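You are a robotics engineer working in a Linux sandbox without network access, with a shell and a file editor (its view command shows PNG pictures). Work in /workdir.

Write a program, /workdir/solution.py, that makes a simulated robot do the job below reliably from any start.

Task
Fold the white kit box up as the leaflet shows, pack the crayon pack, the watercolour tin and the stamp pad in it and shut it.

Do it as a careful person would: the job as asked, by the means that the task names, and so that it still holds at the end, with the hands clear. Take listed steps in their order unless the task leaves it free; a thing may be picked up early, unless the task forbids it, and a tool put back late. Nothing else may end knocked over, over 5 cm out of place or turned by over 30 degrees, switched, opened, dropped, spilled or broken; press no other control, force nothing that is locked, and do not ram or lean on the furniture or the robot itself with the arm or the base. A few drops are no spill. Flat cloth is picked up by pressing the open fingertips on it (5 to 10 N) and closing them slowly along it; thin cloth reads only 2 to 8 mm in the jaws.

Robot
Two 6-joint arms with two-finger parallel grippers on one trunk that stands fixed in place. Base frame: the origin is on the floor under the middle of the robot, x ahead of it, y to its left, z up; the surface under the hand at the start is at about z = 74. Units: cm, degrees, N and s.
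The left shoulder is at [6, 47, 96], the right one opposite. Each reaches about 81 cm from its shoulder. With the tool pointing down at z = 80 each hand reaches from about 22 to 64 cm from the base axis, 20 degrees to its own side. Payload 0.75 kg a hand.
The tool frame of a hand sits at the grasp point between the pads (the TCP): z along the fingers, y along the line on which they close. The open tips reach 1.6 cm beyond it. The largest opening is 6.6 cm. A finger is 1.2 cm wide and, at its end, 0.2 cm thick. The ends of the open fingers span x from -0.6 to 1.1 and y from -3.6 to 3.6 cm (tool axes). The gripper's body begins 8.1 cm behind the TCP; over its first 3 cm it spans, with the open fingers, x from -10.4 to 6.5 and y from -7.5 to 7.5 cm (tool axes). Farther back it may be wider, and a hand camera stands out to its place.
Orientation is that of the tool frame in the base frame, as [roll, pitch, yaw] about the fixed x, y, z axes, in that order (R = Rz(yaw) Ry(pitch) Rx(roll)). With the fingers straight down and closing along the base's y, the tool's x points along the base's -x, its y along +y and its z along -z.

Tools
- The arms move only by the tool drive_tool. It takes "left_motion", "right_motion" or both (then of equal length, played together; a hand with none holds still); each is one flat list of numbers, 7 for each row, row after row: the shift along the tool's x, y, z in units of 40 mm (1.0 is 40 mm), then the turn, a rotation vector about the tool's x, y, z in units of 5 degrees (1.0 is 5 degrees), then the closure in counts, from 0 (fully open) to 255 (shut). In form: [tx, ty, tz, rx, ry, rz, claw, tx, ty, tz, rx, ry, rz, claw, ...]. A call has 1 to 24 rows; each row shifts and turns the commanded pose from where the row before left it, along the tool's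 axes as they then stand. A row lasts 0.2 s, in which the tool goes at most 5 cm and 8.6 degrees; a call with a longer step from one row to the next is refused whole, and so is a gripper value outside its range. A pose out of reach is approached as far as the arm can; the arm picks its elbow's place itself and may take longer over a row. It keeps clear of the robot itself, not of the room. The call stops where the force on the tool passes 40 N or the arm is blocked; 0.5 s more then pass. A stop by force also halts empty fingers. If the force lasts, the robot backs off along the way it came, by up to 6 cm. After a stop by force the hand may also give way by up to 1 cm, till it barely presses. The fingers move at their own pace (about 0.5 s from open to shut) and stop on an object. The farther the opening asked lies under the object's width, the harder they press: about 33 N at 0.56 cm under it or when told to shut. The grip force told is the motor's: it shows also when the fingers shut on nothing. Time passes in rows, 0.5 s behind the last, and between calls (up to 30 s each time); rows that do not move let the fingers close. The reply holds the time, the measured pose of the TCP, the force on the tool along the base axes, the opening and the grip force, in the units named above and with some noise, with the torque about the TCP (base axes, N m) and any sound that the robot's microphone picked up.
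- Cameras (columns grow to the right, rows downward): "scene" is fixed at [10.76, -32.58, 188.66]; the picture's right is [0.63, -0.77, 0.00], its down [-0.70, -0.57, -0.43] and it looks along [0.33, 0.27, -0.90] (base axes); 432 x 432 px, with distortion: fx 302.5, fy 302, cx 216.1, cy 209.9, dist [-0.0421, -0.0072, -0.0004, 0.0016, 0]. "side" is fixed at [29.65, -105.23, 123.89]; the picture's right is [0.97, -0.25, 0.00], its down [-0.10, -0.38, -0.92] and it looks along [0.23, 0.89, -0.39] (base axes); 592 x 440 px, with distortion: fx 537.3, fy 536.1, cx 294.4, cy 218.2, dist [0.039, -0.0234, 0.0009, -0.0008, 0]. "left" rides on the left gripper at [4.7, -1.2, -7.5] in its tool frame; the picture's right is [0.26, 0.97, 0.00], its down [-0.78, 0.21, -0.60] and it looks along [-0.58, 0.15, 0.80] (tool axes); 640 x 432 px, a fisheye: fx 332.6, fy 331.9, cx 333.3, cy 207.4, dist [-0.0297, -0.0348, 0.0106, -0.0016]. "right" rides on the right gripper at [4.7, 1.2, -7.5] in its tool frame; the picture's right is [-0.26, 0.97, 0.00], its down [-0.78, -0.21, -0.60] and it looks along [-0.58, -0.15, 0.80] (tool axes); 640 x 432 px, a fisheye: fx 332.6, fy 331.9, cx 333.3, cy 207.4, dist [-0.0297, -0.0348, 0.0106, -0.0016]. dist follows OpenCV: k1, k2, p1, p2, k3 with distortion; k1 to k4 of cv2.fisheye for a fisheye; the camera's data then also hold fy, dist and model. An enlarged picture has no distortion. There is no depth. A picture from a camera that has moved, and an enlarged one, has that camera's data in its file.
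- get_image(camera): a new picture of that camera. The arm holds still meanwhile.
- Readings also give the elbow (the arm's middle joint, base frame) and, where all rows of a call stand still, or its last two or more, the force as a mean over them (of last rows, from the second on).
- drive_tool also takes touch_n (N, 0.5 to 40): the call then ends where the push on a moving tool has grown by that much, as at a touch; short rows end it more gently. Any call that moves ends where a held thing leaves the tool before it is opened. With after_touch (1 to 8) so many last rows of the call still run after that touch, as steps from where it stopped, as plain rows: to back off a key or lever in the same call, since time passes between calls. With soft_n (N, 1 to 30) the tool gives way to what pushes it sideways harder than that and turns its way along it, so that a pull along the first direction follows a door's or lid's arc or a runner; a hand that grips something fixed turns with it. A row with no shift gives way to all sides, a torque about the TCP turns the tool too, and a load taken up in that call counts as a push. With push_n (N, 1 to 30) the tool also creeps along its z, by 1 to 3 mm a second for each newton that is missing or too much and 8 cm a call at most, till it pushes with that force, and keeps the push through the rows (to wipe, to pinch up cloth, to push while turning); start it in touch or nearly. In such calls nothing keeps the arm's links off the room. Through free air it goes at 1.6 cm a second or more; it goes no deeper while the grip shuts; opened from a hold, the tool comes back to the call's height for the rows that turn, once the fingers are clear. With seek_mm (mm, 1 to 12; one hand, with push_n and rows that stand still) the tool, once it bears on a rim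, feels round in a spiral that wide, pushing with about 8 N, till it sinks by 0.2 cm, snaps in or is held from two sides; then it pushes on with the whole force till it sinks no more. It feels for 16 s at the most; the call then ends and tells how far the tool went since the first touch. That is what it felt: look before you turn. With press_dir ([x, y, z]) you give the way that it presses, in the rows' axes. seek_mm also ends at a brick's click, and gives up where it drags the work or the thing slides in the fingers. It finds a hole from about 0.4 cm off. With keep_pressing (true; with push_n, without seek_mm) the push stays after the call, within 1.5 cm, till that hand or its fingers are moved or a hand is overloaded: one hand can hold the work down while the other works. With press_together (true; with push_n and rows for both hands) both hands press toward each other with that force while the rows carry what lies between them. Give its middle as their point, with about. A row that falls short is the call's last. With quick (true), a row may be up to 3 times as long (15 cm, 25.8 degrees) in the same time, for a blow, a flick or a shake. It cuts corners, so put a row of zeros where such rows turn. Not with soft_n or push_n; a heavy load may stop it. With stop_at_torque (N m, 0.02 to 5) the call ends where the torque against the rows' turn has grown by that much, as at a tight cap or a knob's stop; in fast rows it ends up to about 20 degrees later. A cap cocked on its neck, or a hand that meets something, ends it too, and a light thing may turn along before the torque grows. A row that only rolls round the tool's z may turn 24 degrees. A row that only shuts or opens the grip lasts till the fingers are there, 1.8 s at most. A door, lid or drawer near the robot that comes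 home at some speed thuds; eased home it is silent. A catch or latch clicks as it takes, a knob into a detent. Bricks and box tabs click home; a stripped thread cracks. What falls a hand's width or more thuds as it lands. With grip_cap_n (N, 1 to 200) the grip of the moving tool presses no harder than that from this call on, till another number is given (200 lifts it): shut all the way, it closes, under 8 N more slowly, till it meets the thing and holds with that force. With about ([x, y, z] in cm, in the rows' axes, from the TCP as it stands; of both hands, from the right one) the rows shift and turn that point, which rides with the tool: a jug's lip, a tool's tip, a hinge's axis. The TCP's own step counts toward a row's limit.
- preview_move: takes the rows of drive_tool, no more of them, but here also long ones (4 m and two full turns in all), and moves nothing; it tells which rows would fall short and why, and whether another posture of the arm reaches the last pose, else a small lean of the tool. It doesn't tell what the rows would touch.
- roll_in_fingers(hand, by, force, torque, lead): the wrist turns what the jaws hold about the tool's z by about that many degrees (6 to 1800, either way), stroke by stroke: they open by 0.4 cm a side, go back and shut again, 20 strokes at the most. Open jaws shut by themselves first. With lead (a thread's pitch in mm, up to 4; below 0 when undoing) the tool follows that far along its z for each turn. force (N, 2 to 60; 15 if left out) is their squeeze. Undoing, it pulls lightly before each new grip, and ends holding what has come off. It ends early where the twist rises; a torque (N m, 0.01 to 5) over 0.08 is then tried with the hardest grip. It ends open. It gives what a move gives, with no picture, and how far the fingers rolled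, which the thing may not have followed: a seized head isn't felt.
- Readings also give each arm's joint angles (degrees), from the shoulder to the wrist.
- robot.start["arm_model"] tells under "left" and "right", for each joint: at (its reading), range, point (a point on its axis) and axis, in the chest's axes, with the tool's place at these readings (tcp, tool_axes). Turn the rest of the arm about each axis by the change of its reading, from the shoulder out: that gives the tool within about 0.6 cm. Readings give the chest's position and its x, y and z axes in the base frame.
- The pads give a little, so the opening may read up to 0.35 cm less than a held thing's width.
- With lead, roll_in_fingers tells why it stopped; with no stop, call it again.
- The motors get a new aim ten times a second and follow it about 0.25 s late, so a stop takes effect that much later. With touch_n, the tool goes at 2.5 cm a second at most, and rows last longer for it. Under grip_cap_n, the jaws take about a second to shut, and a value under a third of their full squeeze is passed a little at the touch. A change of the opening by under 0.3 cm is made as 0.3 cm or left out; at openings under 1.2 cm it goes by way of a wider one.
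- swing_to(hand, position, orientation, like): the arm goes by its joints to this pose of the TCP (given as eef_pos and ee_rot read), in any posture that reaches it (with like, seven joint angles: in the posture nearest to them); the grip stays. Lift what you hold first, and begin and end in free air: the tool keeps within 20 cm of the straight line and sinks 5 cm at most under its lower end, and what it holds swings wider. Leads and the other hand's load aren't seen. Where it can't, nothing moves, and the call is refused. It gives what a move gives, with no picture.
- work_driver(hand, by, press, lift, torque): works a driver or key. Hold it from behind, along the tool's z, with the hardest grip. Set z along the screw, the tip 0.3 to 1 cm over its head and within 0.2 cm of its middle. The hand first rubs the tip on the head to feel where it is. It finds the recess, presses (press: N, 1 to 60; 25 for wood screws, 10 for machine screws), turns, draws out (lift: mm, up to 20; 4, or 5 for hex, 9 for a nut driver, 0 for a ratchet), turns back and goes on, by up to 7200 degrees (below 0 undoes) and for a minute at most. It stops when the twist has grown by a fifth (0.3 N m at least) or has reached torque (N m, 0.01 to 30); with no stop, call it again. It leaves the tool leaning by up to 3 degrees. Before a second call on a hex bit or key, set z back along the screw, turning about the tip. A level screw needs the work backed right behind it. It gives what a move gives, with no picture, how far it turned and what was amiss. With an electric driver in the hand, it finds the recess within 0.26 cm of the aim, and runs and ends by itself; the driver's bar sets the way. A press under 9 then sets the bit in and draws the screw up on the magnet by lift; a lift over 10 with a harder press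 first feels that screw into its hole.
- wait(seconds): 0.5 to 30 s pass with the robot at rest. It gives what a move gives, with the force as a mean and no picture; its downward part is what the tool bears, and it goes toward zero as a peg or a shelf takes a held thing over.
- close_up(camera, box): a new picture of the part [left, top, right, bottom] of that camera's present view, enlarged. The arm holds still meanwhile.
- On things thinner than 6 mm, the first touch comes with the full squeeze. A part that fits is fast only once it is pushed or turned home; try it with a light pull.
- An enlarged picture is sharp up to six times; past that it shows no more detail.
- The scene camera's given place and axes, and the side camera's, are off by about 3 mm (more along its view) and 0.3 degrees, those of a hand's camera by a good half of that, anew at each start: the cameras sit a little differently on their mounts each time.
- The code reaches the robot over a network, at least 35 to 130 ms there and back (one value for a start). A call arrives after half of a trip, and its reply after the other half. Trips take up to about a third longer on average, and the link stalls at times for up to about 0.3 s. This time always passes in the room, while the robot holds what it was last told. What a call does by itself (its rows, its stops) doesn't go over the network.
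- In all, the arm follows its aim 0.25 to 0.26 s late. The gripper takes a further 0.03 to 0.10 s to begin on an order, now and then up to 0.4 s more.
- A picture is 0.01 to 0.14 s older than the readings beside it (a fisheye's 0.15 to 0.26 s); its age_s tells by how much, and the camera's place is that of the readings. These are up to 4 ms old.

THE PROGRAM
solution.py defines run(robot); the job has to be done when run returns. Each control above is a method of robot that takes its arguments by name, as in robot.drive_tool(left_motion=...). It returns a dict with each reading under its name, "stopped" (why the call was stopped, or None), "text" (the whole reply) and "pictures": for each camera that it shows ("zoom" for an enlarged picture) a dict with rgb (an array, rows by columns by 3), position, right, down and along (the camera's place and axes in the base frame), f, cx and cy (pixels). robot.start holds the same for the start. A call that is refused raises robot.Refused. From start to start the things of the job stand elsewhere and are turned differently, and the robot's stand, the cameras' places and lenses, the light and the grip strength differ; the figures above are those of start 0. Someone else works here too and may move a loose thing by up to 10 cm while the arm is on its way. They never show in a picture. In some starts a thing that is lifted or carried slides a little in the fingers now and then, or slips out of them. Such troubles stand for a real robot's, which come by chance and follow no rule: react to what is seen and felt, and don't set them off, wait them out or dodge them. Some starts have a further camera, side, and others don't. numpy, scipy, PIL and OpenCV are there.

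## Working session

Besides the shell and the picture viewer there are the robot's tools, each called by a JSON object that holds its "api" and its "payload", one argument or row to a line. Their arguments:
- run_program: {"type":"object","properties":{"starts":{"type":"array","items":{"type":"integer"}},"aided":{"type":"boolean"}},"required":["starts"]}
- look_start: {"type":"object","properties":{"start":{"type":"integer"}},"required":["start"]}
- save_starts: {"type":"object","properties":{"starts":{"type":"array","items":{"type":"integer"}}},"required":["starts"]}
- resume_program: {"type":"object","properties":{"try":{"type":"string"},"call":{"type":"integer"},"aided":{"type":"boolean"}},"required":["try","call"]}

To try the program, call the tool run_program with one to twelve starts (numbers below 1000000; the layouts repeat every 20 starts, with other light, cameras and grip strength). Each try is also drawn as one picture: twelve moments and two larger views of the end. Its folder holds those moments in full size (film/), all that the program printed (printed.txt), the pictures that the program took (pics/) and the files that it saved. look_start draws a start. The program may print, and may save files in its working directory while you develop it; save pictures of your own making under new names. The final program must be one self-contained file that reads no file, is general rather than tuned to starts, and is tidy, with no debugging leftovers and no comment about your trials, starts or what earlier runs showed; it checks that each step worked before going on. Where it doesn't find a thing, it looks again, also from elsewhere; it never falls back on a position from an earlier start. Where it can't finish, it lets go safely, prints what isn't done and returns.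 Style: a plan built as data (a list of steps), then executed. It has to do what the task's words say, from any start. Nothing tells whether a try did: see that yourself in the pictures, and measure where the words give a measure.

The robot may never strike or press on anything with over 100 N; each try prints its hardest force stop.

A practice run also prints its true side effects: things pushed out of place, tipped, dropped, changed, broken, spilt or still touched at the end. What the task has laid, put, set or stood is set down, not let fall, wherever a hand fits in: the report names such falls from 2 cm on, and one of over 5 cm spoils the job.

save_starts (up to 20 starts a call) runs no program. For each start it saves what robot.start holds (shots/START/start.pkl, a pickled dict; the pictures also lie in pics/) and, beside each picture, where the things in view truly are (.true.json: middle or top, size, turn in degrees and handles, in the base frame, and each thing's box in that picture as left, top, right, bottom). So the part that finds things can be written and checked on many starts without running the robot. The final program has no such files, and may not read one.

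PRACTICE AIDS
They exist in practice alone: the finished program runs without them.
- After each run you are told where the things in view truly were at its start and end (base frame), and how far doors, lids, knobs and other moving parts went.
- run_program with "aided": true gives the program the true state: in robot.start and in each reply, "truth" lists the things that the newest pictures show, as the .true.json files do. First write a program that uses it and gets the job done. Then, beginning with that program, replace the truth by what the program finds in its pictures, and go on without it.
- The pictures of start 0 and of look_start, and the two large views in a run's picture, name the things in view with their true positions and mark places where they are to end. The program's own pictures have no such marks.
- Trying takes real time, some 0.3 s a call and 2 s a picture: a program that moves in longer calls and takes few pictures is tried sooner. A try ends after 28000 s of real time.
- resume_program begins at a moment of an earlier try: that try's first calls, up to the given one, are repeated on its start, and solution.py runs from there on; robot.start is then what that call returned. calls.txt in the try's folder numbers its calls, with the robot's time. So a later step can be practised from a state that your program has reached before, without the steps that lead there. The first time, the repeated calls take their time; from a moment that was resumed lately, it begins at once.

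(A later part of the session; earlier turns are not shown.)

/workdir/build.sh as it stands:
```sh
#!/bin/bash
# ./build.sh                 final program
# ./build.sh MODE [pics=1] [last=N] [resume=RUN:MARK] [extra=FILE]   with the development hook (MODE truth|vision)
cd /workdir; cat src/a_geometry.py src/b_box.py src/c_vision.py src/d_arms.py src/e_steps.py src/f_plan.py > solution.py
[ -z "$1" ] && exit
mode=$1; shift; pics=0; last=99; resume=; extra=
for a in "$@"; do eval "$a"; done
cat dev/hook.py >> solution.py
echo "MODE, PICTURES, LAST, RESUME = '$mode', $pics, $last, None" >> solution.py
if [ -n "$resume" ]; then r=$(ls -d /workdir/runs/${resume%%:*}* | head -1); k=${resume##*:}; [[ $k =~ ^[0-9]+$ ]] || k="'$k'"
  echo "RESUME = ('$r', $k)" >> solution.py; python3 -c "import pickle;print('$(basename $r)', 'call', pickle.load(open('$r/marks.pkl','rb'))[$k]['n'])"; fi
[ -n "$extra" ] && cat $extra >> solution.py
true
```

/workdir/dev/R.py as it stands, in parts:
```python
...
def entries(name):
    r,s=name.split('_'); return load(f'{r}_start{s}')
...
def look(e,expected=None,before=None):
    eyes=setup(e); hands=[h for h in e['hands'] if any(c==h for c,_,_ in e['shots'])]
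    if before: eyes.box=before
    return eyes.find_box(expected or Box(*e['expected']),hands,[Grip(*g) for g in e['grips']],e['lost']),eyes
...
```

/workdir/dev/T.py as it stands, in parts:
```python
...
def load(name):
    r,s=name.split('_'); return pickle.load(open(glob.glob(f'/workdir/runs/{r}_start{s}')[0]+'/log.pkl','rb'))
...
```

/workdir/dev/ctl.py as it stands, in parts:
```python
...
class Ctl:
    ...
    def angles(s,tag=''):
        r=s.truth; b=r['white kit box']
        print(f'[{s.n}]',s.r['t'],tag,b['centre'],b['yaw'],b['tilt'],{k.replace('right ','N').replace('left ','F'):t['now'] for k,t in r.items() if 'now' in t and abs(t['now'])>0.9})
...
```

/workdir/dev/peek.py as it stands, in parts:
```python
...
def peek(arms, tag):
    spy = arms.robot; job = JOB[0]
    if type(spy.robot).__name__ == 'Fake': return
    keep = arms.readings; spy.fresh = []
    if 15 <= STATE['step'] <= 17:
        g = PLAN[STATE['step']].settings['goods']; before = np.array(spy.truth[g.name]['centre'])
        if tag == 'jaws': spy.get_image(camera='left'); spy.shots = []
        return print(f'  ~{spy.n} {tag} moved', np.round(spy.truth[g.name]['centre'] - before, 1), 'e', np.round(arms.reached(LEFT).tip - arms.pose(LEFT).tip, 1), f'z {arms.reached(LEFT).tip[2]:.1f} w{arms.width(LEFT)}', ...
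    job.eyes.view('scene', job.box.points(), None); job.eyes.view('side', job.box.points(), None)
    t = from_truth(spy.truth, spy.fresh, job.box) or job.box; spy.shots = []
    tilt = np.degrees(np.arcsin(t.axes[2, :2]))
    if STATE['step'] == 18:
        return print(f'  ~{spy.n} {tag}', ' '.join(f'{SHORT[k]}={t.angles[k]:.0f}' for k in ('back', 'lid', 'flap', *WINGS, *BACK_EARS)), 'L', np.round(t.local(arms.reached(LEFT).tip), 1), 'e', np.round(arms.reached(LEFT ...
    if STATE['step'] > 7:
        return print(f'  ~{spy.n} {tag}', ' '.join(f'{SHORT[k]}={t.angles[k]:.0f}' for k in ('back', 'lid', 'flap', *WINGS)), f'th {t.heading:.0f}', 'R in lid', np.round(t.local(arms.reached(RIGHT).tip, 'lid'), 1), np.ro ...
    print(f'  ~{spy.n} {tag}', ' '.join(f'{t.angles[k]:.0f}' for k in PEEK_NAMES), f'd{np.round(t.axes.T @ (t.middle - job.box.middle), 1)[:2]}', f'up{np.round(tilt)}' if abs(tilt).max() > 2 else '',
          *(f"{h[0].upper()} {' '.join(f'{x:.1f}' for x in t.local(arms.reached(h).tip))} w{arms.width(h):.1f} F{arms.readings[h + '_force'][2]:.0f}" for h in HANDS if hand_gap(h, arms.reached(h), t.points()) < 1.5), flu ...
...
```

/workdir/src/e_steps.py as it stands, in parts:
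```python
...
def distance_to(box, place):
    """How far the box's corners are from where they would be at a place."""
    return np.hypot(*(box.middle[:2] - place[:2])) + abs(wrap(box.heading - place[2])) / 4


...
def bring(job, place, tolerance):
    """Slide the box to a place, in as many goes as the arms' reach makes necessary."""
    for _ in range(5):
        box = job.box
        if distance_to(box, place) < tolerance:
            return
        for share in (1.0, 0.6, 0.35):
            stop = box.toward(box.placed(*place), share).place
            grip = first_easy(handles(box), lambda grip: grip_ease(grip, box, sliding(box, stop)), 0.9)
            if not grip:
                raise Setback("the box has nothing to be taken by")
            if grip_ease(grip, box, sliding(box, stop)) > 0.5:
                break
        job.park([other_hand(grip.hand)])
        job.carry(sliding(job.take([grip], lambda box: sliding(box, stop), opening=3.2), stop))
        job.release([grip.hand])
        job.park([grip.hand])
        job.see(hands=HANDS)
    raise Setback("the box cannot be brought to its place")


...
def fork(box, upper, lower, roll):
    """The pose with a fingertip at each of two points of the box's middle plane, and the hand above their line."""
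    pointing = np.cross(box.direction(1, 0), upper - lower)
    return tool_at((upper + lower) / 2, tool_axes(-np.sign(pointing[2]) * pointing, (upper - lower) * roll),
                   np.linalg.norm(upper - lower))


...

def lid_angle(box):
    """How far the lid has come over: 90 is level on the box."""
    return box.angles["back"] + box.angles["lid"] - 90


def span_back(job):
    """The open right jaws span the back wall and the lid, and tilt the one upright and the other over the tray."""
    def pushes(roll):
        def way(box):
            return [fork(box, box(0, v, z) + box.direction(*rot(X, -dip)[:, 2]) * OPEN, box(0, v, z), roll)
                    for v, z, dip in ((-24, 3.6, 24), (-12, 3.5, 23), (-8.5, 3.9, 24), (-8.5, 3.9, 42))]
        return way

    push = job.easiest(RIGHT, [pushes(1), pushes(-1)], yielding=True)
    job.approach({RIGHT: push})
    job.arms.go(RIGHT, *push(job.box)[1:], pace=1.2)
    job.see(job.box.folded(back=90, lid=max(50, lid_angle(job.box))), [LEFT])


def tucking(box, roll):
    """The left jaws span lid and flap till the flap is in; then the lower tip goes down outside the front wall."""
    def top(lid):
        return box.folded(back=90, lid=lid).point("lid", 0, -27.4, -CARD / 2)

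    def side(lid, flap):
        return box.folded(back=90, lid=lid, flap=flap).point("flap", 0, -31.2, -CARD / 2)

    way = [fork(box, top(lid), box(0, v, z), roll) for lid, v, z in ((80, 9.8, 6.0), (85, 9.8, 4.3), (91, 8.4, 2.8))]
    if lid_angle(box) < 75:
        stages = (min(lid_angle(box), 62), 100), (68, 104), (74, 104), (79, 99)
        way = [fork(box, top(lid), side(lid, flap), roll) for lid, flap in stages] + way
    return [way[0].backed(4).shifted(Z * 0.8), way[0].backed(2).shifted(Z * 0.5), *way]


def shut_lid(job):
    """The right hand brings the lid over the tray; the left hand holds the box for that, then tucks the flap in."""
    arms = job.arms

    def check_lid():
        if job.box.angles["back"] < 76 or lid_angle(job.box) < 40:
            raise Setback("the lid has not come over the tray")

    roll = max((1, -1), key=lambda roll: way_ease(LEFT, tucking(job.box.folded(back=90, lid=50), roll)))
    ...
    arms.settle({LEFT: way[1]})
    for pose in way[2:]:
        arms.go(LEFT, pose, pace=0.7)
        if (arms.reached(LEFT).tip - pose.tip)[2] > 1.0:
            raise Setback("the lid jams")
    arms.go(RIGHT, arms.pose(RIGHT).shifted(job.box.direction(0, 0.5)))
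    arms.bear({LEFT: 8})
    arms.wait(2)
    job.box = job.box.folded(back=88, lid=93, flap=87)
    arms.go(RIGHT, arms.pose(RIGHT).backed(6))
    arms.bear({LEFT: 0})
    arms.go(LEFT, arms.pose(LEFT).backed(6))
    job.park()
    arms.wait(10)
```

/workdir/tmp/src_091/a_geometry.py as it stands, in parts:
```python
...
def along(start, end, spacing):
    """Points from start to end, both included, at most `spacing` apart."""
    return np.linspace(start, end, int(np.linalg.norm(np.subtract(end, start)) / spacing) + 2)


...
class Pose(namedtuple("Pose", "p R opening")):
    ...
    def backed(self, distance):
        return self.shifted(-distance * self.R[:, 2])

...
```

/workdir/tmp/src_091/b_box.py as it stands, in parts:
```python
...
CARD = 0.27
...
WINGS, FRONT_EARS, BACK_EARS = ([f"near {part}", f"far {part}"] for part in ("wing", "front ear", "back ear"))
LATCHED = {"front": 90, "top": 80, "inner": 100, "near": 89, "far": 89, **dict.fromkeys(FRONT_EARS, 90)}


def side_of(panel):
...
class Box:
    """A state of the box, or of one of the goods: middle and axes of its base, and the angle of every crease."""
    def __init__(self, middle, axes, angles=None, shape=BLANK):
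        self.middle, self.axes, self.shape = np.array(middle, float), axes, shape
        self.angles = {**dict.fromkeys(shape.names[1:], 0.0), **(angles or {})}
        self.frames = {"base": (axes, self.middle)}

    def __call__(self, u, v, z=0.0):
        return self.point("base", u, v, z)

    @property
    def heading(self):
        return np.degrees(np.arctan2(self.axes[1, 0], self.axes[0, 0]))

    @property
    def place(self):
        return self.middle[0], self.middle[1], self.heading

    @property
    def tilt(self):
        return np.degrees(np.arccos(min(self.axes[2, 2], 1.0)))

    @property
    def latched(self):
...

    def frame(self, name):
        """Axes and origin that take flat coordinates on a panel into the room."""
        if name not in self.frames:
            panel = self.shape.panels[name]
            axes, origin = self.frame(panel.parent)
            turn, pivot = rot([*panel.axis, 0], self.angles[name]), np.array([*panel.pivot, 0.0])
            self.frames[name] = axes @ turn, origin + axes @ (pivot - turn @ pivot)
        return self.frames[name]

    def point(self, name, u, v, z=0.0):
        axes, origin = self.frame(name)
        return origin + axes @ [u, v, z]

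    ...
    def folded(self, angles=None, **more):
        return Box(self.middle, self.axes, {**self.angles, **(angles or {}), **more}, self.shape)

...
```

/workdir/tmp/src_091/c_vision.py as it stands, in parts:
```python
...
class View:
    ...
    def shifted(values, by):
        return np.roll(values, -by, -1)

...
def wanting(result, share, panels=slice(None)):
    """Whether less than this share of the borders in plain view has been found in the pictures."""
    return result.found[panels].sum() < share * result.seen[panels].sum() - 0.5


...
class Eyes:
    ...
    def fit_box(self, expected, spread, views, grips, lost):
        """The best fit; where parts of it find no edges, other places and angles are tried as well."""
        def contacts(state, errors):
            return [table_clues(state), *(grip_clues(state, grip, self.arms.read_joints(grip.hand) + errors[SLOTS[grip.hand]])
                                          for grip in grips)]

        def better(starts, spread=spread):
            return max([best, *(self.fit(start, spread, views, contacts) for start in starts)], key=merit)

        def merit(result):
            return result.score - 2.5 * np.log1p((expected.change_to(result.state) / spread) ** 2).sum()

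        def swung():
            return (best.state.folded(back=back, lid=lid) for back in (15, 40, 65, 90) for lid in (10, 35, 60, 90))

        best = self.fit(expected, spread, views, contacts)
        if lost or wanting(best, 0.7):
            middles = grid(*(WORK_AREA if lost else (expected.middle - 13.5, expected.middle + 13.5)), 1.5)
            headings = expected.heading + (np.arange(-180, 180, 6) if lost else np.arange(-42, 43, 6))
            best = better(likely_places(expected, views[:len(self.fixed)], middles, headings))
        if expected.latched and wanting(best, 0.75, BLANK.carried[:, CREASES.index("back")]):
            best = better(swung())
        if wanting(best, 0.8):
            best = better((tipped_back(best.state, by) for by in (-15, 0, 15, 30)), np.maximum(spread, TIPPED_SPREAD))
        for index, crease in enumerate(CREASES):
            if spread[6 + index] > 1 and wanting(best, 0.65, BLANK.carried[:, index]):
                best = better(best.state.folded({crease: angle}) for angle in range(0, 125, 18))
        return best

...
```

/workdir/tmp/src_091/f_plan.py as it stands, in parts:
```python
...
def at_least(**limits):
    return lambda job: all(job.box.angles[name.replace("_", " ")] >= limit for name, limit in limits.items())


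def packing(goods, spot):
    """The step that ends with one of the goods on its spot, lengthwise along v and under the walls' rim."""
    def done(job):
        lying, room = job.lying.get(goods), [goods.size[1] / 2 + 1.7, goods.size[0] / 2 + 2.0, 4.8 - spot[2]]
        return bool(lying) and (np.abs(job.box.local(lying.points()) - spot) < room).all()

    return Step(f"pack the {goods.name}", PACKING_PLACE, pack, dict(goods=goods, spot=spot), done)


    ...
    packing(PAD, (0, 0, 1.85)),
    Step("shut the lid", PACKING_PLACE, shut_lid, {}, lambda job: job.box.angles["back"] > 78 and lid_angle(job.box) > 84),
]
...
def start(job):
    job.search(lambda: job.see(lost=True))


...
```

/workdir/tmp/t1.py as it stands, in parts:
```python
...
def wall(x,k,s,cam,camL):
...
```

```bash
cd /workdir; python3 - <<'E'
p='src/e_steps.py'; s=open(p).read()
old=s[s.index('def tucking(box, roll)'):s.index('def shut_lid')]
new='''def tucking(box, roll):
    """The left jaws span lid and flap till the flap is in; then the lower tip goes down outside the front wall.

    On its way out that tip keeps well above the wall, or it would drag the box along.
    """
    def top(back, lid):
        return box.folded(back=back, lid=lid + 90 - back).point("lid", 0, -27.4, -CARD / 2)

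    def side(back, lid, flap, v):
        return box.folded(back=back, lid=lid + 90 - back, flap=flap).point("flap", 0, v, -CARD / 2)

    way = [fork(box, top(90, lid), box(0, v, z), roll) for lid, v, z in ((79, 9.8, 6.8), (85, 9.8, 4.3), (91, 8.4, 2.8))]
    if lid_angle(box) < 75:
        stages = ((min(box.angles["back"] + 2, 90), min(lid_angle(box), 62), 100, -31.2),
                  (90, 68, 104, -31.2), (90, 74, 104, -31.2), (90, 78, 102, -30.35))
        way = [fork(box, top(*stage[:2]), side(*stage), roll) for stage in stages] + way
    return [way[0].backed(4).shifted(Z * 0.8), way[0].backed(2).shifted(Z * 0.5), *way]


'''
s=s.replace(old,new)
s=s.replace('''def lid_angle(box):
    """How far the lid has come over: 90 is level on the box."""
    return box.angles["back"] + box.angles["lid"] - 90


''','')
s=s.replace('lid_angle(job.box)','job.box.lid_angle').replace('lid_angle(box)','box.lid_angle')
s=s.replace('''    """Slide the box to a place, in as many goes as the arms' reach makes necessary."""
    for _ in range(5):
        box = job.box
        if distance_to(box, place) < tolerance:''','''    """Slide the box to a place, in as many goes as the arms' reach makes necessary, unless its lid covers the walls."""
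    for _ in range(5):
        box = job.box
        if distance_to(box, place) < tolerance or box.lid_angle > 30:''')
s=s.replace("job.box = job.box.folded(back=88, lid=93, flap=87)","job.box = job.box.folded(SHUT)")
open(p,'w').write(s)
p='src/b_box.py'; s=open(p).read()
s=s.replace('''    def frame(self, name):''','''    @property
    def lid_angle(self):
        """How far the lid has come over: 90 is level on the box."""
        return self.angles["back"] + self.angles["lid"] - 90

    def frame(self, name):''')
s=s.replace('''**dict.fromkeys(FRONT_EARS, 90)}
''','''**dict.fromkeys(FRONT_EARS, 90)}
LEANING, AJAR, SHUT = ({"back": 87, "lid": lid, "flap": flap} for lid, flap in ((55, 60), (83, 93), (95, 86)))
''')
open(p,'w').write(s)
p='src/c_vision.py'; s=open(p).read()
s=s.replace('''        if expected.latched and wanting(best, 0.75''','''        if expected.angles["back"] > 60 and expected.latched:
            best = better(map(expected.folded, (LEANING, AJAR, SHUT)))
        if expected.latched and wanting(best, 0.75''')
open(p,'w').write(s)
p='src/f_plan.py'; s=open(p).read()
s=s.replace('''lambda job: job.box.angles["back"] > 78 and lid_angle(job.box) > 84),''','''is_shut),''')
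s=s.replace('''def packing(goods, spot):''','''def is_shut(job):
    return at_least(back=80, flap=70)(job) and job.box.lid_angle > 87


def packing(goods, spot):''')
open(p,'w').write(s)
E
grep -n "lid_angle" src/* dev/*.py | grep -v "\.lid_angle"; sed -n 112,150p src/b_box.py; ./build.sh vision && python3 dev/dry2.py 27 2>&1 | tail -2
cat > tmp/h2.py <<'E'
import sys; sys.path.insert(0,'/workdir/dev')
from R import *
for name,ns in (('092_27',[761,769,804]),('092_32',[768,772,793,825]),('092_28',[759,784,807,867,887,944]),('092_35',[722,730,775]),('092_2',[828])):
    E=entries(name)
    for n in ns:
        e=next(e for e in E if e['n']==n); true=Box(*e['true']); got,_=look(e)
        print(name,n,[round(true.angles[k]) for k in ('back','lid','flap')],[round(got.angles[k]) for k in ('back','lid','flap')],(got.middle-true.middle).round(1),flush=True)
E
python3 tmp/h2.py
```

```text
src/b_box.py:105:    def lid_angle(self):
            panel = self.shape.panels[name]
            axes, origin = self.frame(panel.parent)
            turn, pivot = rot([*panel.axis, 0], self.angles[name]), np.array([*panel.pivot, 0.0])
            self.frames[name] = axes @ turn, origin + axes @ (pivot - turn @ pivot)
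        return self.frames[name]

    def point(self, name, u, v, z=0.0):
        axes, origin = self.frame(name)
        return origin + axes @ [u, v, z]

    def local(self, point, name="base"):
        axes, origin = self.frame(name)
        return (point - origin) @ axes

    def direction(self, u, v, z=0.0):
        return self.axes @ [u, v, z]

    def points(self, names=None):
        return np.vstack([self.shape.points[name] @ self.frame(name)[0].T + self.frame(name)[1]
                          for name in names or self.shape.names])

    def folded(self, angles=None, **more):
        return Box(self.middle, self.axes, {**self.angles, **(angles or {}), **more}, self.shape)

    def placed(self, x, y, heading, lift=0.0):
        return Box([x, y, TABLE + CARD / 2 + lift], rot(Z, heading), self.angles, self.shape)

    def turned(self, axis, degrees, about):
        turn = rot(axis, degrees)
        return Box(about + turn @ (self.middle - about), turn @ self.axes, self.angles, self.shape)

    def changed(self, by):
        """The state after a change of its middle, of its axes and of the creases' angles, as one vector."""
        return Box(self.middle + by[:3], from_rotvec(np.radians(by[3:6])) @ self.axes,
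                   {name: angle + more for (name, angle), more in zip(self.angles.items(), by[6:])}, self.shape)

    def change_to(self, other):
        return np.r_[other.middle - self.middle, np.degrees(to_rotvec(other.axes @ self.axes.T)),
                     [other.angles[name] - angle for name, angle in self.angles.items()]]
END [38.5  2.  74.1] th 2 up [0. 0.] front=90 top=82 inner=97 back=87 lid=95 flap=86 near=89 NFE=90 NBE=92 NW=100 far=89 FFE=90 FBE=92 FW=100 real 10

092_27 761 [88, 50, 56] [89, 51, 61] [-0.2 -0.6  0. ]
092_27 769 [88, 49, 56] [87, 50, 61] [-0.2 -0.5  0. ]
092_27 804 [88, 84, 92] [86, 85, 89] [-0.2 -0.5  0. ]
092_32 768 [75, 83, 93] [85, 86, 86] [-0.3 -0.3  0. ]
092_32 772 [76, 83, 93] [76, 97, 54] [-0.3 -0.4  0. ]
092_32 793 [87, 83, 93] [88, 86, 87] [-0.3 -0.3 -0. ]
092_32 825 [88, 94, 86] [88, 96, 87] [-0.3 -0.3  0. ]
092_28 759 [87, 84, 92] [86, 85, 88] [-0. -0. -0.]
092_28 784 [82, 59, 84] [82, 60, 57] [-0.1  0.  -0. ]
092_28 807 [48, 47, 64] [48, 49, 63] [-0.  0. -0.]
092_28 867 [85, 83, 93] [86, 84, 90] [-0.1 -0.   0. ]
092_28 887 [87, 95, 84] [87, 96, 106] [-0.  0.  0.]
092_28 944 [87, 95, 85] [87, 96, 87] [-0.   0.1  0. ]
092_35 722 [89, 49, 58] [88, 51, 57] [-0.2 -0.3  0. ]
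092_35 730 [89, 48, 58] [88, 49, 58] [-0.2 -0.3  0. ]
092_35 775 [87, 95, 85] [86, 96, 87] [-0.1 -0.2  0. ]
092_2 828 [88, 94, 86] [88, 95, 94] [-0.4  0.2  0. ]
```

```bash
cd /workdir; sed -i "s/job.eyes.view('scene', job.box.points(), None); job.eyes.view('side', job.box.points(), None)/[job.eyes.view(c, job.box.points(), None) for c in job.eyes.fixed]/" dev/peek.py
cat > dev/noside.py <<'E'

# ---- hide the side camera except in the KEEP layouts
KEEP = [(43.8, -3.2), (39.3, -1.2), (37.9, -1.3)]
_run = run
def run(robot):
    t = next((t for t in robot.start.get('truth') or [] if t['name'] == 'white kit box'), None)
    if not (t and any(np.hypot(t['centre'][0] - x, t['centre'][1] - y) < 0.25 for x, y in KEEP)):
        robot.start['pictures'].pop('side', None)
    print('cameras', list(robot.start['pictures']))
    _run(robot)
E
cat dev/peek.py dev/noside.py > tmp/extra.py; ./build.sh vision pics=1 extra=tmp/extra.py; python3 -c "
import pickle
s=pickle.load(open('/workdir/shots/27/start.pkl','rb')); print(s.keys())"
```

```text
dict_keys(['stopped', 'text', 't', 'left_eef_pos', 'left_ee_rot', 'left_force', 'left_moment', 'left_width', 'left_finger_force', 'left_joint angles', 'left_elbow', 'right_eef_pos', 'right_ee_rot', 'right_force', 'right_moment', 'right_width', 'right_finger_force', 'right_joint angles', 'right_elbow', 'chest position', 'chest axes', 'pictures', 'arm_model'])
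```

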